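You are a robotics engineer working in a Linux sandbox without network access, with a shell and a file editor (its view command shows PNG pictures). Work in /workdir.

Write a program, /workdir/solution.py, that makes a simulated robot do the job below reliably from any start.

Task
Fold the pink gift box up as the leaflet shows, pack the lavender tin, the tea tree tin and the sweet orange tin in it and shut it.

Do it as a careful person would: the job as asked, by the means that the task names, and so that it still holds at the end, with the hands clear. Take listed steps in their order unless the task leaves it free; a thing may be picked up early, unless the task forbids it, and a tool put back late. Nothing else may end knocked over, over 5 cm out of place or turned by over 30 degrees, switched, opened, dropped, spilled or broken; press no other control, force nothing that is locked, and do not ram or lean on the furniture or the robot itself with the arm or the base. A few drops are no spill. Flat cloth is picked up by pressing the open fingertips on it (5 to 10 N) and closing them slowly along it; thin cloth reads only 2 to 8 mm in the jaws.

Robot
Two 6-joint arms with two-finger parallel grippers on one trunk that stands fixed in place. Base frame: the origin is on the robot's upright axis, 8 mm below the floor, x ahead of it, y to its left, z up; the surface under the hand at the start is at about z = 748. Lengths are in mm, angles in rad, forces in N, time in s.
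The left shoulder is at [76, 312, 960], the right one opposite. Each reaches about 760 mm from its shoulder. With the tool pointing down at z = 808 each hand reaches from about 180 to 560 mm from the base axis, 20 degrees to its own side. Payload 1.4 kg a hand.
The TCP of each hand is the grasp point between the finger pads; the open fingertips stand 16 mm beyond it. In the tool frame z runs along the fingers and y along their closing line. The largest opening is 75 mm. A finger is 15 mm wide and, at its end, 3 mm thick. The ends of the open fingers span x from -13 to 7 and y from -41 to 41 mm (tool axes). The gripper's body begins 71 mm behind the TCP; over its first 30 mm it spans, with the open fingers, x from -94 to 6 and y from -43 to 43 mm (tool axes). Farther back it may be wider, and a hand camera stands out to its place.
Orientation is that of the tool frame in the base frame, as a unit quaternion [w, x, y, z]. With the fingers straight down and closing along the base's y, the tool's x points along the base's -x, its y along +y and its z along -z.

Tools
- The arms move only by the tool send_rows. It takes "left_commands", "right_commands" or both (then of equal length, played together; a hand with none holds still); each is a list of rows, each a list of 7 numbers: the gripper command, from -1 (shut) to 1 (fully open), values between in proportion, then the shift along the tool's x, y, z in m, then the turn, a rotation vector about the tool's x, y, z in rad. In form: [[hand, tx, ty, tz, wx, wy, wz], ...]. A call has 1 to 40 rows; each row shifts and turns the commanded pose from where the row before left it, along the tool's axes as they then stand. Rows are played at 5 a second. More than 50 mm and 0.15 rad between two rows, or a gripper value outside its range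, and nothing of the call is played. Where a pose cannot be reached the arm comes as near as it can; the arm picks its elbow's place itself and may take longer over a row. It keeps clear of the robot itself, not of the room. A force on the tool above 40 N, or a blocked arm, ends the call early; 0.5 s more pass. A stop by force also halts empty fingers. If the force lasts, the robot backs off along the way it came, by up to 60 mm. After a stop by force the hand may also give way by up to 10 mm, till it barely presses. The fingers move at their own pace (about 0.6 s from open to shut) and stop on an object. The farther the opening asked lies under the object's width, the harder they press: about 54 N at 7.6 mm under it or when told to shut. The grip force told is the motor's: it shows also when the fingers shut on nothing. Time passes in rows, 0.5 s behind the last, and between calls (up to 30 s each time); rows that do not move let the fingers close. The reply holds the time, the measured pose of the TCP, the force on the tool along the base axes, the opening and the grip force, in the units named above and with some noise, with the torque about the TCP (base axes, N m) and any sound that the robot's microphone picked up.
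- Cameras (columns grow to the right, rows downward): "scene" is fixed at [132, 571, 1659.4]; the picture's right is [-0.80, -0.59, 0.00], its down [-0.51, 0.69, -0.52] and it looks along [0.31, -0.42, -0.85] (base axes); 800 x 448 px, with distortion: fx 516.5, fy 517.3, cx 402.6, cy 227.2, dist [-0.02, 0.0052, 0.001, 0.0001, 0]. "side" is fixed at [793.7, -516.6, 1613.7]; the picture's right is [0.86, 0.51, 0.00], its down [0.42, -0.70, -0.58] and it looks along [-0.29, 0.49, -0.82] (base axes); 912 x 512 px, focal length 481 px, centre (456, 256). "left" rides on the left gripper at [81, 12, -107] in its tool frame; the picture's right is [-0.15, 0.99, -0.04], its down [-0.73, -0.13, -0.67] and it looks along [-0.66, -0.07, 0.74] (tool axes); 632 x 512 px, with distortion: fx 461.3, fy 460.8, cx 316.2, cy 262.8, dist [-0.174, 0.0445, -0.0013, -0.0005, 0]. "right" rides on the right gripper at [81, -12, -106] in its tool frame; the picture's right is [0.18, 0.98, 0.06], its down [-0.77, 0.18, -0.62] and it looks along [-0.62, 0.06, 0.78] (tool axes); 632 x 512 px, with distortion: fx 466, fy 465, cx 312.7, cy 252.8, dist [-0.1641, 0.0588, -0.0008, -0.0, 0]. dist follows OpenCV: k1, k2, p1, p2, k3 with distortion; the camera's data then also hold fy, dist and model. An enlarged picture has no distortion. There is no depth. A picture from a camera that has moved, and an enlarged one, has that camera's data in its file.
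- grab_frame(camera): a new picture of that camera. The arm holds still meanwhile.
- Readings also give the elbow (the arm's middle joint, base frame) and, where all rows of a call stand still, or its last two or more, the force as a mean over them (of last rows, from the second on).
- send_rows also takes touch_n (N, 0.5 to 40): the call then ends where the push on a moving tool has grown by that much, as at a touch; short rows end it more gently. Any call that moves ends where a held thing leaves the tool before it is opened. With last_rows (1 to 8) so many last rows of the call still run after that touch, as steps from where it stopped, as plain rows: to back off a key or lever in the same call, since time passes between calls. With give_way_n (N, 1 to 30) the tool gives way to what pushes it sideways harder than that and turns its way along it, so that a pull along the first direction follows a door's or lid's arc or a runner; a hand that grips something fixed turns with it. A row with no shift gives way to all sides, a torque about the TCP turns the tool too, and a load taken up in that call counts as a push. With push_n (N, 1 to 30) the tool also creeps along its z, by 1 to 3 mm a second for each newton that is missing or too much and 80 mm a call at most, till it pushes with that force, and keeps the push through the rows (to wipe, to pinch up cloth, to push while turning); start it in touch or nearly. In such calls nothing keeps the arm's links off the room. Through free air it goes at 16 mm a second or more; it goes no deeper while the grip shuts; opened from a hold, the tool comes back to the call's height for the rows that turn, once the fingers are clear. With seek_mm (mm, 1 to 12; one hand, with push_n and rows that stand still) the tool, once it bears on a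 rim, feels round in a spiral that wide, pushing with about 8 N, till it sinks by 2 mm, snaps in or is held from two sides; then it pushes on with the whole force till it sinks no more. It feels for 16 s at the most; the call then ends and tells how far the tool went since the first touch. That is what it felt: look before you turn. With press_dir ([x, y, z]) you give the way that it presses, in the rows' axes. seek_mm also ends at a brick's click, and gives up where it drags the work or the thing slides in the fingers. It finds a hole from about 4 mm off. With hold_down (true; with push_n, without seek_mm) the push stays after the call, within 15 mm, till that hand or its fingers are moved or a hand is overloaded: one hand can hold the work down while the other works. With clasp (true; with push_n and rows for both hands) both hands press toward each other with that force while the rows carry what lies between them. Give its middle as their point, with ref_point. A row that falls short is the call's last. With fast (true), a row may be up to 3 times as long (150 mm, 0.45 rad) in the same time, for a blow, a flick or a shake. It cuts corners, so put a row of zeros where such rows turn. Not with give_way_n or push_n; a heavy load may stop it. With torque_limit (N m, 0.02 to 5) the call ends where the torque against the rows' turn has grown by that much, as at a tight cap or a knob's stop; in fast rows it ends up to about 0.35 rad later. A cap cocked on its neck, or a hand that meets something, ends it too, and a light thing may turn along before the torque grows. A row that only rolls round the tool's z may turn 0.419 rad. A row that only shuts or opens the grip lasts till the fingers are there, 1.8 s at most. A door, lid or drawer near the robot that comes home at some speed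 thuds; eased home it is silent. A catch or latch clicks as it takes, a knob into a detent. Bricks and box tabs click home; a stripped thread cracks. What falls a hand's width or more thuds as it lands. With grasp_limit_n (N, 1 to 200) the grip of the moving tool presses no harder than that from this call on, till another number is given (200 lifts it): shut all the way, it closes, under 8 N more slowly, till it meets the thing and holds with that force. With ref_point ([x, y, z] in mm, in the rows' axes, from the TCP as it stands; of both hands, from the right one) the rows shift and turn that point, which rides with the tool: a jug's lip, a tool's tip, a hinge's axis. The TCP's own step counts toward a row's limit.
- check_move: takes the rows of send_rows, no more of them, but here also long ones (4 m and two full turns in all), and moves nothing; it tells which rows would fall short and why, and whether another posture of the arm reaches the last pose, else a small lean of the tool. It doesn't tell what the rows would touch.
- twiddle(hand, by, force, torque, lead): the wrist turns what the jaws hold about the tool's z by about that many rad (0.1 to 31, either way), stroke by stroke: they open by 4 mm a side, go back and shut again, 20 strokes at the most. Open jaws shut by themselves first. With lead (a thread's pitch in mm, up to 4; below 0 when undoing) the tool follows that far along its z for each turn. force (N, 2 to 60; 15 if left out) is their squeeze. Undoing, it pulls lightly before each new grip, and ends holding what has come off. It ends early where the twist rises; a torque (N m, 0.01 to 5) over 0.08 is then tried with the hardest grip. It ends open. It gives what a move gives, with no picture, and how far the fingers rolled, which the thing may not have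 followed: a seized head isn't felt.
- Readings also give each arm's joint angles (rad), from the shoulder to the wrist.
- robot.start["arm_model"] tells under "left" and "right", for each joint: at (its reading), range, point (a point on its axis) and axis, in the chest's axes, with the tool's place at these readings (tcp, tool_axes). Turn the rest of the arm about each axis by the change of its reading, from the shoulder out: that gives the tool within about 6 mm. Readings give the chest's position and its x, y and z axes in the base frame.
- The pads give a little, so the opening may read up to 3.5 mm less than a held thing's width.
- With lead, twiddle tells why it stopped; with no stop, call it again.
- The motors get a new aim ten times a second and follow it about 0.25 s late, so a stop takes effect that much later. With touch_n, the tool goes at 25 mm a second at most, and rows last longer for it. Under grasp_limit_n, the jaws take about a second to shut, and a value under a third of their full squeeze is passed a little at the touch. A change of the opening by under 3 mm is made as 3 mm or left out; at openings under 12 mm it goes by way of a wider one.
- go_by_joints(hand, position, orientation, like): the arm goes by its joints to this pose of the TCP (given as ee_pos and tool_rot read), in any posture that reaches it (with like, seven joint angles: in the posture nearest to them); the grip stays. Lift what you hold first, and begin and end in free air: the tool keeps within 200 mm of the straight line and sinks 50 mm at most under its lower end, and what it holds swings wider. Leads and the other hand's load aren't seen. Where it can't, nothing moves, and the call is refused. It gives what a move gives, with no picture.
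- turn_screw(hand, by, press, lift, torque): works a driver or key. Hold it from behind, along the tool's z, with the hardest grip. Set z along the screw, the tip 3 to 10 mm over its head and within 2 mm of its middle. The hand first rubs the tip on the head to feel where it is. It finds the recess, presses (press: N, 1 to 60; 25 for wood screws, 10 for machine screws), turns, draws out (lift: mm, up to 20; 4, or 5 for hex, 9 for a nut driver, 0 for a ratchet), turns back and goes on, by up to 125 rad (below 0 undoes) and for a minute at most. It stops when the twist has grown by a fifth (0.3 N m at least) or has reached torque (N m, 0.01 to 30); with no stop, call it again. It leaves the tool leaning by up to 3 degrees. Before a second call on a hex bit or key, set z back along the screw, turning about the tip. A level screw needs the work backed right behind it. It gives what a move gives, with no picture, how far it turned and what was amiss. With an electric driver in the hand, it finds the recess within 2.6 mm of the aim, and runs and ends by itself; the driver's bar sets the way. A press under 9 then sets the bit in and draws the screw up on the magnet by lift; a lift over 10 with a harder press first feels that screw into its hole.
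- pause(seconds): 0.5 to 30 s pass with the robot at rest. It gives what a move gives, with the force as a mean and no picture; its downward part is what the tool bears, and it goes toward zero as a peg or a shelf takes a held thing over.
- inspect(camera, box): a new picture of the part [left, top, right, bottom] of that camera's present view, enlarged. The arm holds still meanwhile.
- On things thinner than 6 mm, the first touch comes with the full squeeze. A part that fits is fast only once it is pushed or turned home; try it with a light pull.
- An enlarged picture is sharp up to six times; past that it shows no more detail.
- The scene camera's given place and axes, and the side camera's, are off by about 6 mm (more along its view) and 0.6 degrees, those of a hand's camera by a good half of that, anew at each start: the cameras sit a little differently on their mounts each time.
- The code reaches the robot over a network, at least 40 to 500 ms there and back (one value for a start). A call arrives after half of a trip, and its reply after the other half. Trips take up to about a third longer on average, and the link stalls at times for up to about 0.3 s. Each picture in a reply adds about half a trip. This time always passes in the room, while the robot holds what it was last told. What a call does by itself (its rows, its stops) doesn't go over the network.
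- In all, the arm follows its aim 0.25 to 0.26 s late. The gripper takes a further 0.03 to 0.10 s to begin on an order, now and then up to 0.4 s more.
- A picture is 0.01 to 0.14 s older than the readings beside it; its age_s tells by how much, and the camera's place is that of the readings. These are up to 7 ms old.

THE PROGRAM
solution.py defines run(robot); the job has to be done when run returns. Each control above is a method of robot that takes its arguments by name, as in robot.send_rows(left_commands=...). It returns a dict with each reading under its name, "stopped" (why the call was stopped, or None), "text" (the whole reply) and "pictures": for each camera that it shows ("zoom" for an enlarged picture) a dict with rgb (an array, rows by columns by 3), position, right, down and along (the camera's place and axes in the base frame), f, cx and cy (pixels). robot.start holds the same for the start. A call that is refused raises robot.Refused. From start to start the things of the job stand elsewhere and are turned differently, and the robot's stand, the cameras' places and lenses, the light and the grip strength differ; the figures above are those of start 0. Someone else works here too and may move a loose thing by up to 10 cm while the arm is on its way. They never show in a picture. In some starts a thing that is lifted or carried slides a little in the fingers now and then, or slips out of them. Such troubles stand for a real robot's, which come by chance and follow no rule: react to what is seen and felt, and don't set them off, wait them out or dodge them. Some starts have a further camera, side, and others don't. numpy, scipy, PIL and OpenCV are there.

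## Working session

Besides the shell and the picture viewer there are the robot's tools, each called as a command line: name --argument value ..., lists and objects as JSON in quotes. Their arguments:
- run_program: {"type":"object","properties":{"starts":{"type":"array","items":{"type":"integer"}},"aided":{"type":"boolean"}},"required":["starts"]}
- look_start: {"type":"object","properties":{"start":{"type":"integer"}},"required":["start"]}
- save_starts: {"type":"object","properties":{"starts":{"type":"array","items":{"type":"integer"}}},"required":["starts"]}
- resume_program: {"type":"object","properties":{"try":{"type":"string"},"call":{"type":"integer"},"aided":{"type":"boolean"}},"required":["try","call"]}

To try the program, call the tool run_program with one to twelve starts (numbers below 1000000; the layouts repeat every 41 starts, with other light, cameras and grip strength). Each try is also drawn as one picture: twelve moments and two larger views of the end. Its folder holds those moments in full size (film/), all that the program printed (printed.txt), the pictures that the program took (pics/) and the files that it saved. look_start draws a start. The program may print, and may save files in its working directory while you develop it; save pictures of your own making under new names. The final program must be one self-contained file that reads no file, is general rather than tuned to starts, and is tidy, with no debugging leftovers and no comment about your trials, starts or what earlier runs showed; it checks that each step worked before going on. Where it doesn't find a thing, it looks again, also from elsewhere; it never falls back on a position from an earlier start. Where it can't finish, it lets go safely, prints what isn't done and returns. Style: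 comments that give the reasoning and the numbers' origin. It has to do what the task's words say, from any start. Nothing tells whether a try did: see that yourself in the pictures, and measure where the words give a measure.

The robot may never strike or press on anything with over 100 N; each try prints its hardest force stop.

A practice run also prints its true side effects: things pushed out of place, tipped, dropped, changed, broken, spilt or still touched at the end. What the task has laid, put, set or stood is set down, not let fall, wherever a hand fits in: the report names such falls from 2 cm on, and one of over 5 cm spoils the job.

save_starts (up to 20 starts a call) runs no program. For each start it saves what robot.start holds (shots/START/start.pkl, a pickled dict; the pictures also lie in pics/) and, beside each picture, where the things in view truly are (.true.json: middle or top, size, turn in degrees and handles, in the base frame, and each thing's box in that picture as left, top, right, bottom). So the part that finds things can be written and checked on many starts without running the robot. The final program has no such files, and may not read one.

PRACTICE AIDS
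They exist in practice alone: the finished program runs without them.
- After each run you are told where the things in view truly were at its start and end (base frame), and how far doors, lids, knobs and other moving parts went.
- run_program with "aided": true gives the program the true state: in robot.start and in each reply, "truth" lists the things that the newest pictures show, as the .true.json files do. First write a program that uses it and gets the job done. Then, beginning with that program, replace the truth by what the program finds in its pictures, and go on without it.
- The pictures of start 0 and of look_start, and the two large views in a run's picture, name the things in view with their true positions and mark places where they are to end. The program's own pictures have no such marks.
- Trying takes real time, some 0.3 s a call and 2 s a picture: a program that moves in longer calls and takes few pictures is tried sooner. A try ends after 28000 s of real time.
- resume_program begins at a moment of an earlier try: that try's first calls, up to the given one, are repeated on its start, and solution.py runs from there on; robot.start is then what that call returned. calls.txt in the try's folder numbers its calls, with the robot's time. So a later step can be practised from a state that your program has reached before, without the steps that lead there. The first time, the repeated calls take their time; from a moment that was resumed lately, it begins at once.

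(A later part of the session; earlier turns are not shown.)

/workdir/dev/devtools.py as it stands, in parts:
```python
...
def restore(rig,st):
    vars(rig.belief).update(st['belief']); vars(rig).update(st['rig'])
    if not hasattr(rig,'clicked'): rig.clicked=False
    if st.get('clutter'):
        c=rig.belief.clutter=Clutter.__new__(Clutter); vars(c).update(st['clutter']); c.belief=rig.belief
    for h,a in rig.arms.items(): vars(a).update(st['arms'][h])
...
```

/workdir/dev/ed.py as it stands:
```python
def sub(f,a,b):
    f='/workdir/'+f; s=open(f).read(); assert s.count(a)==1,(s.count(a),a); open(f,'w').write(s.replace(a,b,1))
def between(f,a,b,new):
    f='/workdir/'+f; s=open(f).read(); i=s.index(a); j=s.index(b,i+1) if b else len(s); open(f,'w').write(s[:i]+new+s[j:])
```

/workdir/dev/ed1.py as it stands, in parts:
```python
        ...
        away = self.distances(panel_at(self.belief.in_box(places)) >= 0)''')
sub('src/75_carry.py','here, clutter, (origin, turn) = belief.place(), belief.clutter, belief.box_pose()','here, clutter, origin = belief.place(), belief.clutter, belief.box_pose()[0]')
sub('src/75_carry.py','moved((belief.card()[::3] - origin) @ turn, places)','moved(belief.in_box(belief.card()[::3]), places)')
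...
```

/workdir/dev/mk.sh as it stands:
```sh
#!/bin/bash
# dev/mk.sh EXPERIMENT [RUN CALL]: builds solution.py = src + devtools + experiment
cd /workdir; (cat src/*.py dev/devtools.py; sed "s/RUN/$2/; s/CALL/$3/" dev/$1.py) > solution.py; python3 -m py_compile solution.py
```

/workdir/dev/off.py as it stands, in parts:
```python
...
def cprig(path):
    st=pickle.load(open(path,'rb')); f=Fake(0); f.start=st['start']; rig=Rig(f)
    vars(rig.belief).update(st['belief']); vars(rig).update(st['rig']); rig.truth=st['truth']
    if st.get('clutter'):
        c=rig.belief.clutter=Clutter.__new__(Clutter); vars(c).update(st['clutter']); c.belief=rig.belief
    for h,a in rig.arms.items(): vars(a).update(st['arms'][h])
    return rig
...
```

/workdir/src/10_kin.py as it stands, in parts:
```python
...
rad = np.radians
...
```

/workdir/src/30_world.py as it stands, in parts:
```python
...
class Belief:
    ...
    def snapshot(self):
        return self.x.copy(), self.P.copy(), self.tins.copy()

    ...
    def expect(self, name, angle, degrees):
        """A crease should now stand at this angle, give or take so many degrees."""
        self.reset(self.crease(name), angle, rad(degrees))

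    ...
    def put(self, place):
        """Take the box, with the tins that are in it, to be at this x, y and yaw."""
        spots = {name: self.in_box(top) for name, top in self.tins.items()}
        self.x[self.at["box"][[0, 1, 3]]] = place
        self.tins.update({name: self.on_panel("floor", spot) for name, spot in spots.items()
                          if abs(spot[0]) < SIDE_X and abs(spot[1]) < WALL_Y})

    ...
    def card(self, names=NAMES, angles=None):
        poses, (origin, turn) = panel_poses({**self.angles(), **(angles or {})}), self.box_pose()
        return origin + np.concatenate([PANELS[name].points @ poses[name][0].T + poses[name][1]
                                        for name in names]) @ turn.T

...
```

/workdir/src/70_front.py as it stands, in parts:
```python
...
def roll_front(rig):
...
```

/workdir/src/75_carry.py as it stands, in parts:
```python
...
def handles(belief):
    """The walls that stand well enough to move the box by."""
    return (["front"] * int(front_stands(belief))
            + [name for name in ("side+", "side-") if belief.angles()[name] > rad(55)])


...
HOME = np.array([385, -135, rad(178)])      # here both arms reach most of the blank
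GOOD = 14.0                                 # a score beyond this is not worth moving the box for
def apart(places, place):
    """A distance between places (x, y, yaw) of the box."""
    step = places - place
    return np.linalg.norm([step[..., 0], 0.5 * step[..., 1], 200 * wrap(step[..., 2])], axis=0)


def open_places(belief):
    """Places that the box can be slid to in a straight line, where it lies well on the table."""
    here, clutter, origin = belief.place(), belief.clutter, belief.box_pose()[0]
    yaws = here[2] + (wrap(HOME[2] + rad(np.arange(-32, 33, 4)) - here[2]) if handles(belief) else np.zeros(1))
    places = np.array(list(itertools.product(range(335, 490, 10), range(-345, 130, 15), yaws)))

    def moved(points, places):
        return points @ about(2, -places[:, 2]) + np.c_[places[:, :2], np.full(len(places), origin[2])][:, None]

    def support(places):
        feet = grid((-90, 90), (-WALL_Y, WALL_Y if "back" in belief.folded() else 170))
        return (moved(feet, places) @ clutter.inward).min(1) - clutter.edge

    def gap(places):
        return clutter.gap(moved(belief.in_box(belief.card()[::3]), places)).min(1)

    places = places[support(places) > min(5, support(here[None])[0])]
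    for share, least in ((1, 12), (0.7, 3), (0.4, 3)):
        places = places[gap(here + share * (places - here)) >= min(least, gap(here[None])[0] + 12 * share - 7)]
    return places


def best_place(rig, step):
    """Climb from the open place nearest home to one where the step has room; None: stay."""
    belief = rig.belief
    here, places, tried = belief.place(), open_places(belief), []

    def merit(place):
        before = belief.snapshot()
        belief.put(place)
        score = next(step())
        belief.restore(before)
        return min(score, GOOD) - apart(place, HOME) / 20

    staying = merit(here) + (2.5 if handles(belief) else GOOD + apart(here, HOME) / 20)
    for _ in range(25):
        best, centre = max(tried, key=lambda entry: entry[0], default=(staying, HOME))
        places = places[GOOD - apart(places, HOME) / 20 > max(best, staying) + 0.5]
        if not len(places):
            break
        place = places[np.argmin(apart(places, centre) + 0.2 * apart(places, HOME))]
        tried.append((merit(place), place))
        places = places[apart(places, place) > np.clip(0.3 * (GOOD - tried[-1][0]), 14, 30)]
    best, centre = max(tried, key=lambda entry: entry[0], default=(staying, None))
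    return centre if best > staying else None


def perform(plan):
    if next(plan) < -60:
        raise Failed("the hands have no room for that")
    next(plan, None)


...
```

```bash
cd /workdir/dev && cat > t_f.py <<'E'
from off import *
from multiprocessing import Pool
rig=cprig('/workdir/runs/095_start17/cp_677.pkl'); b=rig.belief; c=b.clutter
for a in rig.arms.values(): a.shunned=[]
b.expect('front',rad(49),1)
def f(p):
    b.put(np.array([p[0],p[1],rad(p[2])])); g=c.gap(b.card()).min()
    return next(roll_front(rig)) if g>-10 else -999,g
P=[(x,y,w) for w in (130,138,146,154) for x in (345,365,385,405) for y in (-300,-285,-270,-255)]
R=Pool(2).map(f,P)
for i in range(0,len(P),4): print(P[i][2],P[i][0],' | '.join('%4.0f g%3.0f'%r for r in R[i:i+4]))
E
OMP_NUM_THREADS=1 python3 t_f.py
```

```text
130 345    3 g 25 |    2 g 12 |    1 g  1 | -999 g-10
130 365    3 g 26 |    3 g 12 |    3 g  1 | -999 g-10
130 385    3 g 17 |    3 g 21 |    3 g 11 |   -0 g -5
130 405 -180 g -1 |    4 g  6 |    4 g 10 |    4 g 10
138 345   -7 g 25 |    1 g 12 |    1 g  1 |    1 g -5
138 365    4 g 25 |    4 g 12 |    4 g  1 | -999 g-10
138 385    4 g 25 |    4 g 12 |    4 g  1 | -999 g-10
138 405 -175 g 10 |    4 g 10 |    4 g 10 |    4 g  5
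146 345 -127 g 26 |   -6 g 17 |   -5 g  7 |   -5 g  1
146 365  -61 g 25 |  -55 g 15 |    2 g  5 |    2 g -4
146 385    2 g 25 |    2 g 15 |    2 g  5 |    2 g -5
146 405 -190 g 15 |    2 g 16 |    2 g  5 |    2 g -5
154 345 -121 g 34 | -124 g 25 | -125 g 15 | -118 g  6
154 365 -137 g 31 | -153 g 17 |   -8 g 11 |   -7 g  5
154 385  -91 g 30 |  -85 g 17 |  -80 g  6 |    1 g -4
154 405 -183 g 14 |    1 g 16 |    1 g  6 |    3 g -4
```

```bash
cd /workdir/dev && sed -i "/b.expect('front'/d; s/for w in (130,138,146,154) for x in (345,365,385,405) for y in (-300,-285,-270,-255)/for w in (114,122,130,138) for x in (315,335,355,375,395) for y in (-345,-330,-315,-300)/" t_f.py && OMP_NUM_THREADS=1 python3 t_f.py
```

```text
114 315 -196 g 52 | -214 g 55 | -255 g 41 | -339 g 26
114 335 -236 g 38 | -277 g 35 | -271 g 34 | -345 g 32
114 355 -316 g 20 | -414 g 15 | -521 g 14 | -582 g 14
114 375 -436 g  1 | -579 g -1 | -999 g-11 | -999 g-11
114 395 -999 g-21 | -999 g-26 | -999 g-31 | -999 g-28
122 315 -195 g 51 | -193 g 39 |   -7 g 27 |   -7 g 14
122 335 -165 g 34 | -198 g 34 | -208 g 35 |  -26 g 21
122 355 -259 g 14 | -222 g 14 | -267 g 15 | -364 g 21
122 375 -999 g-11 | -999 g-11 | -435 g -1 | -472 g  5
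122 395 -999 g-27 | -999 g-31 | -999 g-24 | -999 g-13
130 315 -213 g 35 |  -33 g 20 |  -26 g  5 |  -16 g -9
130 335 -239 g 34 |   -5 g 28 |   -5 g 18 |   -5 g  5
130 355 -217 g 14 | -195 g 19 |   -4 g 26 |   -4 g 16
130 375 -999 g-11 | -258 g  1 | -159 g  9 |   -4 g  9
130 395 -999 g-27 | -999 g-17 | -999 g-13 | -999 g-16
138 315 -185 g 25 | -188 g 10 | -165 g -5 | -999 g-10
138 335 -216 g 26 | -105 g 11 |  -98 g -5 | -999 g-10
138 355 -203 g 27 | -203 g 25 |   -4 g 14 |   -3 g  5
138 375 -226 g 12 | -222 g 14 |  -67 g 14 |   -3 g 16
138 395 -320 g -1 | -999 g-11 | -999 g-11 |   -3 g  1
```

```bash
cd /workdir/dev && python3 - <<'E'
from ed import *
sub('src/75_carry.py','rad(np.arange(-32, 33, 4))','rad(np.arange(-56, 41, 4))')
between('src/75_carry.py','def best_place','def perform','''def best_place(rig, step):
    """Climb from the open place nearest home to one where the step has room; None: stay."""
    belief = rig.belief
    here, everywhere = belief.place(), open_places(belief)

    def merit(place):
        before = belief.snapshot()
        belief.put(place)
        score = next(step())
        belief.restore(before)
        return min(score, GOOD) - apart(place, HOME) / 20

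    staying = merit(here) + (2.5 if handles(belief) else GOOD + apart(here, HOME) / 20)
    best, centre = -np.inf, HOME
    for count, spacing in ((25, 30), (120, 11)):        # finely only while no place will do
        places = everywhere
        for _ in range(count):
            places = places[GOOD - apart(places, HOME) / 20 > max(best, staying) + 0.5]
            if not len(places) or spacing < 30 and max(best, staying) > -20:
                break
            place = places[np.argmin(apart(places, centre) + 0.2 * apart(places, HOME))]
            value = merit(place)
            if value > best:
                best, centre = value, place
            places = places[apart(places, place) > min(max(0.3 * (GOOD - value), 14), spacing)]
    return centre if best > staying else None


''')
E
cat > t_f.py <<'E'
from off import *
rig=cprig('/workdir/runs/095_start17/cp_677.pkl'); b=rig.belief
for a in rig.arms.values(): a.shunned=[]
t=time.time(); print(len(open_places(b)),time.time()-t); n=[0]
def st(): n[0]+=1; return roll_front(rig)
p=best_place(rig,st); print(p,np.degrees(p[2]),n,time.time()-t); b.put(p); print(next(st()))
E
python3 t_f.py; cd ..; dev/mk.sh full; cat dev/full.py
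```

```text
158 0.35924720764160156
[ 395.   -285.      2.41] 138.0 [18] 8.30488896369934
-3.4291829567664838
```

run_program --starts '[41,53,17,6,48,10,2,3,4,9,19,42]' --aided true

```text
start 41: the program ran to its end; ended at 2339 s after 1295 calls; force stops 0; side effects: none; picture: runs/098_start41/film.png
truly, at the start (base frame, mm): pink gift box middle [417.0, -132.0, 750.0], turned -137.0 degrees; lavender tin middle [503.0, 106.0, 762.0], turned -173.0 degrees; pink gift box inside top [418.0, -133.0, 752.0], turned -137.0 degrees; tea tree tin middle [528.0, 195.0, 762.0], turned -112.0 degrees; sweet orange tin middle [489.0, 283.0, 762.0], turned -107.0 degrees; pink gift box right front ear middle [269.0, -150.0, 750.0], turned to -0.0 degrees (shut 90.0, open 0.0); pink gift box right side middle [328.0, -214.0, 750.0], turned to 0.0 degrees (shut 90.0, open 0.0); pink gift box front wall middle [358.0, -69.0, 750.0], turned to -0.0 degrees (shut 90.0, open 0.0); pink gift box wall top middle [340.0, -49.0, 750.0], turned to -0.0 degrees (shut 90.0, open 0.0); pink gift box inner wall middle [321.0, -30.0, 750.0], turned to -0.0 degrees (shut 90.0, open 0.0); pink gift box right back ear middle [387.0, -276.0, 750.0], turned to 0.0 degrees (shut 90.0, open 0.0); pink gift box back wall middle [475.0, -195.0, 750.0], turned to -0.0 degrees (shut 90.0, open 0.0); pink gift box left front ear middle [445.0, 14.0, 750.0], turned to -0.0 degrees (shut 90.0, open 0.0); pink gift box left side middle [505.0, -50.0, 750.0], turned to 0.0 degrees (shut 90.0, open 0.0); pink gift box right lid wing middle [452.0, -330.0, 750.0], turned to 0.0 degrees (shut 90.0, open 0.0); pink gift box lid middle [530.0, -254.0, 750.0], turned to -0.0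 degrees (shut 90.0, open 0.0)
truly, at the end (base frame, mm): pink gift box middle [394.0, -71.0, 750.0], turned 177.0 degrees; lavender tin middle [451.0, -78.0, 760.0], turned 152.0 degrees; pink gift box inside top [394.0, -73.0, 752.0], turned 177.0 degrees; tea tree tin middle [340.0, -71.0, 760.0], turned -168.0 degrees; sweet orange tin middle [396.0, -73.0, 760.0], turned -153.0 degrees; pink gift box right back ear middle [322.0, -126.0, 774.0], turned to 89.4 degrees (shut 90.0, open 0.0); pink gift box back wall middle [391.0, -134.0, 774.0], turned to 87.3 degrees (shut 90.0, open 0.0); pink gift box left back ear middle [461.0, -133.0, 774.0], turned to 89.4 degrees (shut 90.0, open 0.0); tin tray middle [515.0, 210.0, 754.0], turned -174.0 degrees; pink gift box lid middle [394.0, -78.0, 798.0], turned to 92.6 degrees (shut 90.0, open 0.0); pink gift box right lid wing middle [302.0, -71.0, 781.0], turned to 89.9 degrees (shut 90.0, open 0.0); pink gift box right side middle [298.0, -66.0, 774.0], turned to 90.5 degrees (shut 90.0, open 0.0); pink gift box left lid wing middle [486.0, -81.0, 781.0], turned to 89.2 degrees (shut 90.0, open 0.0); pink gift box left side middle [491.0, -76.0, 774.0], turned to 89.6 degrees (shut 90.0, open 0.0); pink gift box wall top middle [397.0, -13.0, 798.0], turned to 88.7 degrees (shut 90.0, open 0.0); pink gift box lid flap middle [397.0, -21.0, 779.0], turned to 87.0 degrees (shut 90.0, open 0.0)
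truly, parts that move: pink gift box right front ear turns from 90 (shut) to 0 (open) degrees: -0 at the start, -36.5 to 147.6 on the way, 89.6 at the end; pink gift box right side turns from 90 (shut) to 0 (open) degrees: 0 at the start, 0 to 150.4 on the way, 90.5 at the end; pink gift box front wall turns from 90 (shut) to 0 (open) degrees: -0 at the start, -0.8 to 90.9 on the way, 89.4 at the end; pink gift box wall top turns from 90 (shut) to 0 (open) degrees: -0 at the start, -0.1 to 98.5 on the way, 88.7 at the end; pink gift box inner wall turns from 90 (shut) to 0 (open) degrees: -0 at the start, -0 to 110.5 on the way, 90.4 at the end; pink gift box right back ear turns from 90 (shut) to 0 (open) degrees: 0 at the start, -37 to 138.6 on the way, 89.4 at the end; pink gift box back wall turns from 90 (shut) to 0 (open) degrees: -0 at the start, -0.5 to 90.6 on the way, 87.3 at the end; pink gift box left front ear turns from 90 (shut) to 0 (open) degrees: -0 at the start, -24.9 to 145.3 on the way, 89.6 at the end
Backing off: the box is not as it was
Backing off: the box is not as it was

start 53: the program ran to its end; ended at 3169 s after 2084 calls; force stops 0; side effects: none; picture: runs/098_start53/film.png
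truly, at the start (base frame, mm): pink gift box middle [459.0, -233.0, 751.0], turned 139.0 degrees; lavender tin middle [624.0, 131.0, 763.0], turned -148.0 degrees; pink gift box inside top [458.0, -234.0, 753.0], turned 139.0 degrees; tea tree tin middle [581.0, 211.0, 763.0], turned -50.0 degrees; sweet orange tin middle [628.0, 29.0, 763.0], turned 45.0 degrees; pink gift box right back ear middle [312.0, -219.0, 751.0], turned to 0.0 degrees (shut 90.0, open 0.0); pink gift box right side middle [368.0, -154.0, 751.0], turned to 0.0 degrees (shut 90.0, open 0.0); pink gift box right lid wing middle [266.0, -289.0, 751.0], turned to 0.0 degrees (shut 90.0, open 0.0); pink gift box back wall middle [403.0, -298.0, 751.0], turned to -0.0 degrees (shut 90.0, open 0.0); pink gift box lid middle [351.0, -359.0, 751.0], turned to -0.0 degrees (shut 90.0, open 0.0); pink gift box right front ear middle [425.0, -88.0, 751.0], turned to -0.0 degrees (shut 90.0, open 0.0); pink gift box front wall middle [515.0, -168.0, 751.0], turned to -0.0 degrees (shut 90.0, open 0.0); pink gift box lid flap middle [301.0, -416.0, 751.0], turned to 0.0 degrees (shut 90.0, open 0.0); pink gift box wall top middle [533.0, -147.0, 751.0], turned to -0.0 degrees (shut 90.0, open 0.0); pink gift box left back ear middle [495.0, -376.0, 751.0], turned to 0.0 degrees (shut 90.0, open 0.0); pink gift box inner wall middle [550.0, -127.0, 751.0], turned to -0.0 degrees (shut 90.0, open 0.0)
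truly, at the end (base frame, mm): pink gift box middle [381.0, -129.0, 751.0], turned -177.0 degrees; lavender tin middle [438.0, -131.0, 761.0], turned 75.0 degrees; pink gift box inside top [381.0, -131.0, 753.0], turned -177.0 degrees; tea tree tin middle [323.0, -136.0, 761.0], turned -135.0 degrees; sweet orange tin middle [384.0, -133.0, 761.0], turned 83.0 degrees; pink gift box lid flap middle [384.0, -181.0, 914.0], turned to 25.8 degrees (shut 90.0, open 0.0); pink gift box right lid wing middle [292.0, -194.0, 842.0], turned to 89.8 degrees (shut 90.0, open 0.0); pink gift box lid middle [385.0, -207.0, 844.0], turned to 52.2 degrees (shut 90.0, open 0.0); pink gift box right back ear middle [315.0, -192.0, 775.0], turned to 88.6 degrees (shut 90.0, open 0.0); pink gift box back wall middle [385.0, -206.0, 770.0], turned to 51.6 degrees (shut 90.0, open 0.0); pink gift box left lid wing middle [476.0, -184.0, 842.0], turned to 88.8 degrees (shut 90.0, open 0.0); pink gift box left back ear middle [454.0, -185.0, 776.0], turned to 86.8 degrees (shut 90.0, open 0.0); pink gift box right side middle [284.0, -135.0, 775.0], turned to 90.2 degrees (shut 90.0, open 0.0); pink gift box wall top middle [377.0, -71.0, 799.0], turned to 87.6 degrees (shut 90.0, open 0.0); pink gift box left side middle [477.0, -124.0, 775.0], turned to 89.3 degrees (shut 90.0, open 0.0); pink gift box right front ear middle [310.0, -75.0, 775.0], turned to 89.6 degrees (shut 90.0, open 0.0)
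truly, parts that move: pink gift box right back ear turns from 90 (shut) to 0 (open) degrees: 0 at the start, -45.2 to 157 on the way, 88.6 at the end; pink gift box right side turns from 90 (shut) to 0 (open) degrees: 0 at the start, 0 to 153 on the way, 90.2 at the end; pink gift box right lid wing turns from 90 (shut) to 0 (open) degrees: 0 at the start, 0 to 156.7 on the way, 89.8 at the end; pink gift box back wall turns from 90 (shut) to 0 (open) degrees: -0 at the start, -3.2 to 90.6 on the way, 51.6 at the end; pink gift box lid turns from 90 (shut) to 0 (open) degrees: -0 at the start, -0.1 to 87.7 on the way, 52.2 at the end; pink gift box right front ear turns from 90 (shut) to 0 (open) degrees: -0 at the start, -44.8 to 137.6 on the way, 89.6 at the end; pink gift box front wall turns from 90 (shut) to 0 (open) degrees: -0 at the start, -2.1 to 90.8 on the way, 89.4 at the end; pink gift box lid flap turns from 90 (shut) to 0 (open) degrees: 0 at the start, 0 to 124.3 on the way, 25.8 at the end
Backing off: stopped in row 5 (left hand): the held thing left the tool; the commanded pose is now the measured one
Backing off: the left hand has met something
Backing off: the right hand has met something
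Backing off: the right hand has met something
Backing off: the right hand has met something
Backing off: the right hand has met something
Backing off: the lid does not stay shut
Backing off: the right hand has met something
Backing off: the right hand has met something
Backing off: the right hand has met something
Backing off: the right hand has met something
Backing off: the right hand has met something
Backing off: the right hand has met something
Backing off: the lid does not stay shut
Backing off: the left hand has met something
Backing off: the box does not look as it should

start 17: the program ran to its end; ended at 2827 s after 1333 calls; force stops 0; side effects: none; picture: runs/098_start17/film.png
truly, at the start (base frame, mm): pink gift box middle [326.0, -320.0, 746.0], turned 171.0 degrees; lavender tin middle [373.0, 65.0, 758.0], turned 163.0 degrees; pink gift box inside top [325.0, -321.0, 748.0], turned 171.0 degrees; tea tree tin middle [367.0, 0.0, 758.0], turned -166.0 degrees; sweet orange tin middle [325.0, -93.0, 758.0], turned 43.0 degrees; tin tray middle [357.0, 8.0, 750.0], turned -14.0 degrees; pink gift box back wall middle [312.0, -404.0, 746.0], turned to -0.0 degrees (shut 90.0, open 0.0); pink gift box right side middle [207.0, -300.0, 746.0], turned to 0.0 degrees (shut 90.0, open 0.0); pink gift box right back ear middle [193.0, -384.0, 746.0], turned to 0.0 degrees (shut 90.0, open 0.0); pink gift box front wall middle [340.0, -235.0, 746.0], turned to -0.0 degrees (shut 90.0, open 0.0); pink gift box right front ear middle [221.0, -214.0, 746.0], turned to -0.0 degrees (shut 90.0, open 0.0); pink gift box wall top middle [344.0, -208.0, 746.0], turned to -0.0 degrees (shut 90.0, open 0.0); pink gift box lid middle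 [299.0, -484.0, 746.0], turned to -0.0 degrees (shut 90.0, open 0.0); pink gift box left side middle [445.0, -339.0, 746.0], turned to 0.0 degrees (shut 90.0, open 0.0); pink gift box inner wall middle [348.0, -182.0, 746.0], turned to -0.0 degrees (shut 90.0, open 0.0); pink gift box right lid wing middle [190.0, -469.0, 746.0], turned to 0.0 degrees (shut 90.0, open 0.0)
truly, at the end (base frame, mm): pink gift box middle [420.0, -270.0, 747.0], turned 144.0 degrees; lavender tin middle [375.0, 67.0, 758.0], turned 164.0 degrees; pink gift box inside top [419.0, -271.0, 748.0], turned 144.0 degrees; tea tree tin middle [369.0, 2.0, 758.0], turned -165.0 degrees; sweet orange tin middle [329.0, -91.0, 758.0], turned 44.0 degrees; pink gift box right back ear middle [304.0, -260.0, 782.0], turned to 85.6 degrees (shut 90.0, open 0.0); pink gift box lid middle [322.0, -404.0, 746.0], turned to 0.0 degrees (shut 90.0, open 0.0); pink gift box back wall middle [369.0, -339.0, 746.0], turned to -0.0 degrees (shut 90.0, open 0.0); pink gift box right lid wing middle [232.0, -342.0, 747.0], turned to 0.1 degrees (shut 90.0, open 0.0); pink gift box lid flap middle [277.0, -466.0, 747.0], turned to 0.0 degrees (shut 90.0, open 0.0); pink gift box left back ear middle [464.0, -376.0, 783.0], turned to 86.9 degrees (shut 90.0, open 0.0); pink gift box left lid wing middle [409.0, -471.0, 747.0], turned to 0.3 degrees (shut 90.0, open 0.0); pink gift box inner wall middle [462.0, -212.0, 824.0], turned to 6.2 degrees (shut 90.0, open 0.0); pink gift box right side middle [326.0, -202.0, 761.0], turned to 37.6 degrees (shut 90.0, open 0.0); pink gift box wall top middle [462.0, -212.0, 797.0], turned to 6.3 degrees (shut 90.0, open 0.0); pink gift box right front ear middle [374.0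, -167.0, 784.0], turned to 94.2 degrees (shut 90.0, open 0.0)
truly, parts that move: pink gift box back wall turns from 90 (shut) to 0 (open) degrees: -0 at the start, -0.4 to 0.9 on the way, -0 at the end; pink gift box right side turns from 90 (shut) to 0 (open) degrees: 0 at the start, 0 to 160.8 on the way, 37.6 at the end; pink gift box right back ear turns from 90 (shut) to 0 (open) degrees: 0 at the start, -78.1 to 157.3 on the way, 85.6 at the end; pink gift box front wall turns from 90 (shut) to 0 (open) degrees: -0 at the start, -4.5 to 137.7 on the way, 78.6 at the end; pink gift box right front ear turns from 90 (shut) to 0 (open) degrees: -0 at the start, -78.1 to 157.9 on the way, 94.2 at the end; pink gift box wall top turns from 90 (shut) to 0 (open) degrees: -0 at the start, -0 to 15.4 on the way, 6.3 at the end; pink gift box lid turns from 90 (shut) to 0 (open) degrees: -0 at the start, -0.1 to 0.4 on the way, 0 at the end; pink gift box left side turns from 90 (shut) to 0 (open) degrees: 0 at the start, 0 to 155 on the way, 38.3 at the end
Backing off: the box is not as it was
Backing off: the right fingers have closed on nothing
Backing off: the left fingers have closed on nothing
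Backing off: the right fingers have closed on nothing
Backing off: the left fingers have closed on nothing
Backing off: the front's tabs do not click home
Backing off: the right fingers have closed on nothing
Backing off: the right fingers have closed on nothing
Backing off: the left fingers have closed on nothing
Backing off: the right fingers have closed on nothing
Backing off: the left fingers have closed on nothing
Backing off: the left fingers have closed on nothing
Backing off: the right fingers have closed on nothing
Backing off: the front's tabs do not click home
Backing off: the left fingers have closed on nothing
Backing off: the right fingers have closed on nothing
Backing off: the left fingers have closed on nothing
Backing off: the left fingers have closed on nothing
Backing off: the left fingers have closed on nothing
Backing off: the right fingers have closed on nothing
Backing off: the right fingers have closed on nothing
Backing off: the front's tabs do not click home

start 6: the program ran to its end; ended at 2291 s after 1250 calls; force stops 0; side effects: none; picture: runs/098_start6/film.png
truly, at the start (base frame, mm): pink gift box middle [455.0, -95.0, 746.0], turned 168.0 degrees; lavender tin middle [520.0, 312.0, 758.0], turned 10.0 degrees; pink gift box inside top [454.0, -97.0, 747.0], turned 168.0 degrees; tea tree tin middle [375.0, 191.0, 758.0], turned -99.0 degrees; sweet orange tin middle [433.0, 260.0, 758.0], turned -102.0 degrees; pink gift box right side middle [337.0, -70.0, 746.0], turned to 0.0 degrees (shut 90.0, open 0.0); pink gift box right front ear middle [356.0, 16.0, 746.0], turned to -0.0 degrees (shut 90.0, open 0.0); pink gift box right back ear middle [319.0, -153.0, 746.0], turned to 0.0 degrees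 (shut 90.0, open 0.0); tin tray middle [451.0, 269.0, 750.0], turned 129.0 degrees; pink gift box right lid wing middle [312.0, -237.0, 746.0], turned to 0.0 degrees (shut 90.0, open 0.0); pink gift box front wall middle [473.0, -12.0, 746.0], turned to -0.0 degrees (shut 90.0, open 0.0); pink gift box back wall middle [436.0, -179.0, 746.0], turned to -0.0 degrees (shut 90.0, open 0.0); pink gift box wall top middle [479.0, 15.0, 746.0], turned to -0.0 degrees (shut 90.0, open 0.0); pink gift box inner wall middle [484.0, 41.0, 746.0], turned to -0.0 degrees (shut 90.0, open 0.0); pink gift box lid middle [419.0, -258.0, 746.0], turned to -0.0 degrees (shut 90.0, open 0.0); pink gift box left side middle [573.0, -121.0, 746.0], turned to 0.0 degrees (shut 90.0, open 0.0)
truly, at the end (base frame, mm): pink gift box middle [386.0, -74.0, 746.0], turned 177.0 degrees; lavender tin middle [443.0, -81.0, 756.0], turned 1.0 degrees; pink gift box inside top [386.0, -76.0, 747.0], turned 177.0 degrees; tea tree tin middle [327.0, -75.0, 756.0], turned 16.0 degrees; sweet orange tin middle [386.0, -78.0, 756.0], turned -146.0 degrees; tin tray middle [451.0, 269.0, 750.0], turned 129.0 degrees; pink gift box right back ear middle [314.0, -130.0, 769.0], turned to 89.4 degrees (shut 90.0, open 0.0); pink gift box back wall middle [383.0, -137.0, 770.0], turned to 87.3 degrees (shut 90.0, open 0.0); pink gift box left back ear middle [453.0, -136.0, 770.0], turned to 89.4 degrees (shut 90.0, open 0.0); pink gift box lid middle [386.0, -82.0, 794.0], turned to 92.1 degrees (shut 90.0, open 0.0); pink gift box right lid wing middle [294.0, -75.0, 777.0], turned to 91.3 degrees (shut 90.0, open 0.0); pink gift box right side middle [290.0, -70.0, 770.0], turned to 90.4 degrees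 (shut 90.0, open 0.0); pink gift box left lid wing middle [477.0, -83.0, 777.0], turned to 90.5 degrees (shut 90.0, open 0.0); pink gift box left side middle [482.0, -79.0, 770.0], turned to 89.5 degrees (shut 90.0, open 0.0); pink gift box wall top middle [388.0, -16.0, 794.0], turned to 89.8 degrees (shut 90.0, open 0.0); pink gift box lid flap middle [388.0, -24.0, 775.0], turned to 87.4 degrees (shut 90.0, open 0.0)
truly, parts that move: pink gift box right side turns from 90 (shut) to 0 (open) degrees: 0 at the start, 0 to 153.1 on the way, 90.4 at the end; pink gift box right front ear turns from 90 (shut) to 0 (open) degrees: -0 at the start, -44.4 to 138.1 on the way, 89.6 at the end; pink gift box right back ear turns from 90 (shut) to 0 (open) degrees: 0 at the start, -44.8 to 147.2 on the way, 89.4 at the end; pink gift box right lid wing turns from 90 (shut) to 0 (open) degrees: 0 at the start, 0 to 156.6 on the way, 91.3 at the end; pink gift box front wall turns from 90 (shut) to 0 (open) degrees: -0 at the start, -2.1 to 91.2 on the way, 89.4 at the end; pink gift box back wall turns from 90 (shut) to 0 (open) degrees: -0 at the start, -1.1 to 90.6 on the way, 87.3 at the end; pink gift box wall top turns from 90 (shut) to 0 (open) degrees: -0 at the start, -0.1 to 98 on the way, 89.8 at the end; pink gift box inner wall turns from 90 (shut) to 0 (open) degrees: -0 at the start, -0 to 107.7 on the way, 89.3 at the end

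start 48: the program ran to its end; ended at 2014 s after 1243 calls; force stops 0; side effects: none; picture: runs/098_start48/film.png
truly, at the start (base frame, mm): pink gift box middle [390.0, -213.0, 742.0], turned 180.0 degrees; lavender tin middle [417.0, 137.0, 754.0], turned 120.0 degrees; pink gift box inside top [390.0, -215.0, 744.0], turned 180.0 degrees; tea tree tin middle [481.0, 30.0, 754.0], turned -178.0 degrees; sweet orange tin middle [365.0, 187.0, 754.0], turned -170.0 degrees; pink gift box right side middle [270.0, -212.0, 742.0], turned to 0.0 degrees (shut 90.0, open 0.0); pink gift box front wall middle [391.0, -127.0, 742.0], turned to -0.0 degrees (shut 90.0, open 0.0); pink gift box right front ear middle [270.0, -125.0, 742.0], turned to -0.0 degrees (shut 90.0, open 0.0); pink gift box back wall middle [390.0, -299.0, 742.0], turned to -0.0 degrees (shut 90.0, open 0.0); pink gift box right back ear middle [269.0, -297.0, 742.0], turned to 0.0 degrees (shut 90.0, open 0.0); pink gift box wall top middle [391.0, -100.0, 742.0], turned to -0.0 degrees (shut 90.0, open 0.0); pink gift box inner wall middle [391.0, -73.0, 742.0], turned to -0.0 degrees (shut 90.0, open 0.0); pink gift box left side middle [511.0, -214.0, 742.0], turned to 0.0 degrees (shut 90.0, open 0.0); pink gift box lid middle [389.0, -379.0, 742.0], turned to -0.0 degrees (shut 90.0, open 0.0); pink gift box right lid wing middle [279.0, -381.0, 742.0], turned to 0.0 degrees (shut 90.0, open 0.0); pink gift box left front ear middle [511.0, -127.0, 742.0], turned to -0.0 degrees (shut 90.0, open 0.0)
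truly, at the end (base frame, mm): pink gift box middle [373.0, -104.0, 742.0], turned 178.0 degrees; lavender tin middle [432.0, -111.0, 752.0], turned 75.0 degrees; pink gift box inside top [373.0, -106.0, 744.0], turned 178.0 degrees; tea tree tin middle [315.0, -104.0, 752.0], turned -68.0 degrees; sweet orange tin middle [376.0, -109.0, 752.0], turned 157.0 degrees; pink gift box right back ear middle [302.0, -160.0, 766.0], turned to 89.4 degrees (shut 90.0, open 0.0); pink gift box back wall middle [371.0, -167.0, 766.0], turned to 87.4 degrees (shut 90.0, open 0.0); pink gift box left back ear middle [441.0, -165.0, 766.0], turned to 89.4 degrees (shut 90.0, open 0.0); pink gift box lid middle [373.0, -111.0, 790.0], turned to 92.8 degrees (shut 90.0, open 0.0); pink gift box right lid wing middle [281.0, -106.0, 772.0], turned to 88.7 degrees (shut 90.0, open 0.0); pink gift box right side middle [277.0, -101.0, 766.0], turned to 90.3 degrees (shut 90.0, open 0.0); tin tray middle [421.0, 112.0, 746.0], turned -135.0 degrees; pink gift box left lid wing middle [464.0, -111.0, 772.0], turned to 91.8 degrees (shut 90.0, open 0.0); pink gift box left side middle [470.0, -107.0, 766.0], turned to 89.6 degrees (shut 90.0, open 0.0); box leaflet middle [666.0, 264.0, 873.0], turned -82.0 degrees; pink gift box wall top middle [375.0, -46.0, 790.0], turned to 89.6 degrees (shut 90.0, open 0.0)
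truly, parts that move: pink gift box right side turns from 90 (shut) to 0 (open) degrees: 0 at the start, 0 to 158.5 on the way, 90.3 at the end; pink gift box front wall turns from 90 (shut) to 0 (open) degrees: -0 at the start, -2.9 to 91.1 on the way, 89.4 at the end; pink gift box right front ear turns from 90 (shut) to 0 (open) degrees: -0 at the start, -62.8 to 147.6 on the way, 89.6 at the end; pink gift box back wall turns from 90 (shut) to 0 (open) degrees: -0 at the start, -1.5 to 90.5 on the way, 87.4 at the end; pink gift box right back ear turns from 90 (shut) to 0 (open) degrees: 0 at the start, -63.2 to 146.8 on the way, 89.4 at the end; pink gift box wall top turns from 90 (shut) to 0 (open) degrees: -0 at the start, -0 to 98 on the way, 89.6 at the end; pink gift box inner wall turns from 90 (shut) to 0 (open) degrees: -0 at the start, -0 to 110.1 on the way, 89.6 at the end; pink gift box left side turns from 90 (shut) to 0 (open) degrees: 0 at the start, 0 to 149.7 on the way, 89.6 at the end

start 10: the program ran to its end; ended at 2497 s after 1414 calls; force stops 0; side effects: none; picture: runs/098_start10/film.png
truly, at the start (base frame, mm): pink gift box middle [368.0, -157.0, 736.0], turned 180.0 degrees; lavender tin middle [528.0, 209.0, 748.0], turned 75.0 degrees; pink gift box inside top [368.0, -159.0, 737.0], turned 180.0 degrees; tea tree tin middle [413.0, 94.0, 748.0], turned -90.0 degrees; sweet orange tin middle [462.0, 143.0, 748.0], turned 144.0 degrees; pink gift box right side middle [247.0, -157.0, 736.0], turned to 0.0 degrees (shut 90.0, open 0.0); pink gift box right front ear middle [247.0, -69.0, 736.0], turned to -0.0 degrees (shut 90.0, open 0.0); pink gift box right back ear middle [247.0, -242.0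, 736.0], turned to 0.0 degrees (shut 90.0, open 0.0); pink gift box front wall middle [368.0, -71.0, 736.0], turned to -0.0 degrees (shut 90.0, open 0.0); pink gift box back wall middle [367.0, -243.0, 736.0], turned to -0.0 degrees (shut 90.0, open 0.0); pink gift box wall top middle [368.0, -44.0, 736.0], turned to -0.0 degrees (shut 90.0, open 0.0); pink gift box inner wall middle [368.0, -17.0, 736.0], turned to -0.0 degrees (shut 90.0, open 0.0); pink gift box right lid wing middle [258.0, -326.0, 736.0], turned to 0.0 degrees (shut 90.0, open 0.0); pink gift box lid middle [367.0, -323.0, 736.0], turned to -0.0 degrees (shut 90.0, open 0.0); pink gift box left side middle [488.0, -157.0, 736.0], turned to 0.0 degrees (shut 90.0, open 0.0); pink gift box left front ear middle [488.0, -70.0, 736.0], turned to -0.0 degrees (shut 90.0, open 0.0)
truly, at the end (base frame, mm): pink gift box middle [380.0, -120.0, 736.0], turned 177.0 degrees; lavender tin middle [528.0, 209.0, 748.0], turned 75.0 degrees; pink gift box inside top [380.0, -122.0, 737.0], turned 177.0 degrees; tea tree tin middle [413.0, 94.0, 748.0], turned -90.0 degrees; sweet orange tin middle [462.0, 143.0, 748.0], turned 144.0 degrees; pink gift box lid flap middle [369.0, -359.0, 759.0], turned to 25.4 degrees (shut 90.0, open 0.0); pink gift box right lid wing middle [280.0, -283.0, 763.0], turned to 88.2 degrees (shut 90.0, open 0.0); pink gift box lid middle [373.0, -286.0, 745.0], turned to -2.5 degrees (shut 90.0, open 0.0); pink gift box left lid wing middle [465.0, -292.0, 763.0], turned to 89.2 degrees (shut 90.0, open 0.0); pink gift box right back ear middle [308.0, -177.0, 760.0], turned to 86.9 degrees (shut 90.0, open 0.0); pink gift box back wall middle [376.0, -206.0, 739.0], turned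 to 6.3 degrees (shut 90.0, open 0.0); pink gift box left back ear middle [447.0, -183.0, 760.0], turned to 86.5 degrees (shut 90.0, open 0.0); pink gift box right side middle [284.0, -116.0, 760.0], turned to 90.4 degrees (shut 90.0, open 0.0); pink gift box left side middle [476.0, -124.0, 760.0], turned to 90.4 degrees (shut 90.0, open 0.0); tin tray middle [473.0, 160.0, 740.0], turned -51.0 degrees; pink gift box wall top middle [383.0, -62.0, 784.0], turned to 89.0 degrees (shut 90.0, open 0.0)
truly, parts that move: pink gift box right side turns from 90 (shut) to 0 (open) degrees: 0 at the start, 0 to 160.4 on the way, 90.4 at the end; pink gift box right front ear turns from 90 (shut) to 0 (open) degrees: -0 at the start, -76.9 to 147.7 on the way, 89.6 at the end; pink gift box right back ear turns from 90 (shut) to 0 (open) degrees: 0 at the start, -76.8 to 146 on the way, 86.9 at the end; pink gift box front wall turns from 90 (shut) to 0 (open) degrees: -0 at the start, -2.2 to 90.9 on the way, 89.4 at the end; pink gift box back wall turns from 90 (shut) to 0 (open) degrees: -0 at the start, -0.6 to 31.8 on the way, 6.3 at the end; pink gift box wall top turns from 90 (shut) to 0 (open) degrees: -0 at the start, -0.2 to 98.4 on the way, 89 at the end; pink gift box inner wall turns from 90 (shut) to 0 (open) degrees: -0 at the start, -0 to 110.2 on the way, 90.1 at the end; pink gift box right lid wing turns from 90 (shut) to 0 (open) degrees: 0 at the start, 0 to 155.8 on the way, 88.2 at the end
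Backing off: right hand would fall short: row 4 (row 4: the arm would meet the robot's body; short by 3.0 mm and 0.035 rad; no clear posture reaches the last pose from here; it does with the tool turned by [0.14, -0.052, 0.227] rad about the base axes)
Backing off: the right hand has met something
Backing off: 4 tries did not do it
Backing off: the right fingers have closed on nothing
Backing off: the right fingers have closed on nothing
Backing off: the right fingers have closed on nothing
Backing off: the right fingers have closed on nothing
Backing off: 4 tries did not do it

start 2: the program ran to its end; ended at 2529 s after 1557 calls; force stops 0; side effects: none; picture: runs/098_start2/film.png
truly, at the start (base frame, mm): pink gift box middle [484.0, -207.0, 747.0], turned 144.0 degrees; lavender tin middle [386.0, 86.0, 759.0], turned 57.0 degrees; pink gift box inside top [483.0, -208.0, 748.0], turned 144.0 degrees; tea tree tin middle [460.0, 128.0, 759.0], turned -132.0 degrees; sweet orange tin middle [509.0, 187.0, 759.0], turned -95.0 degrees; pink gift box right back ear middle [337.0, -204.0, 747.0], turned to 0.0 degrees (shut 90.0, open 0.0); pink gift box right side middle [387.0, -135.0, 747.0], turned to 0.0 degrees (shut 90.0, open 0.0); pink gift box right lid wing middle [296.0, -278.0, 747.0], turned to 0.0 degrees (shut 90.0, open 0.0); pink gift box right front ear middle [439.0, -65.0, 747.0], turned to -0.0 degrees (shut 90.0, open 0.0); pink gift box back wall middle [434.0, -276.0, 747.0], turned to -0.0 degrees (shut 90.0, open 0.0); pink gift box lid middle [386.0, -341.0, 747.0], turned to -0.0 degrees (shut 90.0, open 0.0); pink gift box front wall middle [535.0, -138.0, 747.0], turned to -0.0 degrees (shut 90.0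, open 0.0); pink gift box lid flap middle [341.0, -402.0, 747.0], turned to 0.0 degrees (shut 90.0, open 0.0); pink gift box wall top middle [551.0, -115.0, 747.0], turned to -0.0 degrees (shut 90.0, open 0.0); pink gift box inner wall middle [567.0, -94.0, 747.0], turned to -0.0 degrees (shut 90.0, open 0.0); tin tray middle [441.0, 146.0, 751.0], turned 125.0 degrees
truly, at the end (base frame, mm): pink gift box middle [365.0, -68.0, 747.0], turned -158.0 degrees; lavender tin middle [418.0, -53.0, 757.0], turned 88.0 degrees; pink gift box inside top [366.0, -69.0, 748.0], turned -158.0 degrees; tea tree tin middle [313.0, -95.0, 757.0], turned -81.0 degrees; sweet orange tin middle [366.0, -74.0, 757.0], turned 42.0 degrees; pink gift box right lid wing middle [304.0, -164.0, 838.0], turned to 89.6 degrees (shut 90.0, open 0.0); pink gift box lid flap middle [393.0, -137.0, 913.0], turned to -6.2 degrees (shut 90.0, open 0.0); pink gift box lid middle [397.0, -147.0, 838.0], turned to 51.9 degrees (shut 90.0, open 0.0); pink gift box right back ear middle [323.0, -148.0, 770.0], turned to 88.1 degrees (shut 90.0, open 0.0); pink gift box back wall middle [394.0, -140.0, 765.0], turned to 47.5 degrees (shut 90.0, open 0.0); pink gift box right side middle [276.0, -103.0, 771.0], turned to 91.5 degrees (shut 90.0, open 0.0); pink gift box left lid wing middle [476.0, -96.0, 838.0], turned to 89.7 degrees (shut 90.0, open 0.0); tin tray middle [441.0, 146.0, 751.0], turned 125.0 degrees; pink gift box left back ear middle [451.0, -97.0, 770.0], turned to 88.2 degrees (shut 90.0, open 0.0); pink gift box right front ear middle [282.0, -38.0, 770.0], turned to 89.6 degrees (shut 90.0, open 0.0); pink gift box wall top middle [343.0, -13.0, 795.0], turned to 90.1 degrees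 (shut 90.0, open 0.0)
truly, parts that move: pink gift box right back ear turns from 90 (shut) to 0 (open) degrees: 0 at the start, -72.2 to 147 on the way, 88.1 at the end; pink gift box right side turns from 90 (shut) to 0 (open) degrees: 0 at the start, 0 to 160.9 on the way, 91.5 at the end; pink gift box right lid wing turns from 90 (shut) to 0 (open) degrees: 0 at the start, 0 to 154.9 on the way, 89.6 at the end; pink gift box right front ear turns from 90 (shut) to 0 (open) degrees: -0 at the start, -71.9 to 147.7 on the way, 89.6 at the end; pink gift box back wall turns from 90 (shut) to 0 (open) degrees: -0 at the start, -0.7 to 90.6 on the way, 47.5 at the end; pink gift box lid turns from 90 (shut) to 0 (open) degrees: -0 at the start, -0.1 to 92.1 on the way, 51.9 at the end; pink gift box front wall turns from 90 (shut) to 0 (open) degrees: -0 at the start, -1.6 to 91.6 on the way, 89.4 at the end; pink gift box lid flap turns from 90 (shut) to 0 (open) degrees: 0 at the start, -43.1 to 124.1 on the way, -6.2 at the end
Backing off: right hand would fall short: row 32, 33 (row 32: the arm would meet the robot's body; short by 4.0 mm and 0.035 rad; no clear posture reaches the last pose from here; it does with the tool turned by [0.157, 0.0, 0.209] rad about the base axes)
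Backing off: the left hand cannot reach along its way
Backing off: the left hand has met something
Backing off: the box does not look as it should
Backing off: the box does not look as it should

start 3: the program ran to its end; ended at 2420 s after 1542 calls; force stops 0; side effects: none; picture: runs/098_start3/film.png
truly, at the start (base frame, mm): pink gift box middle [377.0, -166.0, 751.0], turned 171.0 degrees; lavender tin middle [368.0, 188.0, 763.0], turned 4.0 degrees; pink gift box inside top [376.0, -168.0, 752.0], turned 171.0 degrees; tea tree tin middle [371.0, 263.0, 763.0], turned -170.0 degrees; sweet orange tin middle [359.0, 119.0, 763.0], turned 153.0 degrees; tin tray middle [370.0, 193.0, 755.0], turned -16.0 degrees; pink gift box right side middle [258.0, -147.0, 751.0], turned to 0.0 degrees (shut 90.0, open 0.0); pink gift box right front ear middle [272.0, -61.0, 751.0], turned to -0.0 degrees (shut 90.0, open 0.0); pink gift box front wall middle [390.0, -81.0, 751.0], turned to -0.0 degrees (shut 90.0, open 0.0); pink gift box wall top middle [395.0, -54.0, 751.0], turned to -0.0 degrees (shut 90.0, open 0.0); pink gift box inner wall middle [399.0, -28.0, 751.0], turned to -0.0 degrees (shut 90.0, open 0.0); pink gift box right back ear middle [244.0, -231.0, 751.0], turned to 0.0 degrees (shut 90.0, open 0.0); pink gift box back wall middle [363.0, -251.0, 751.0], turned to -0.0 degrees (shut 90.0, open 0.0); pink gift box left side middle [496.0, -185.0, 751.0], turned to 0.0 degrees (shut 90.0, open 0.0); pink gift box left front ear middle [510.0, -99.0, 751.0], turned to -0.0 degrees (shut 90.0, open 0.0); pink gift box right lid wing middle [241.0, -315.0, 751.0], turned to 0.0 degrees (shut 90.0, open 0.0)
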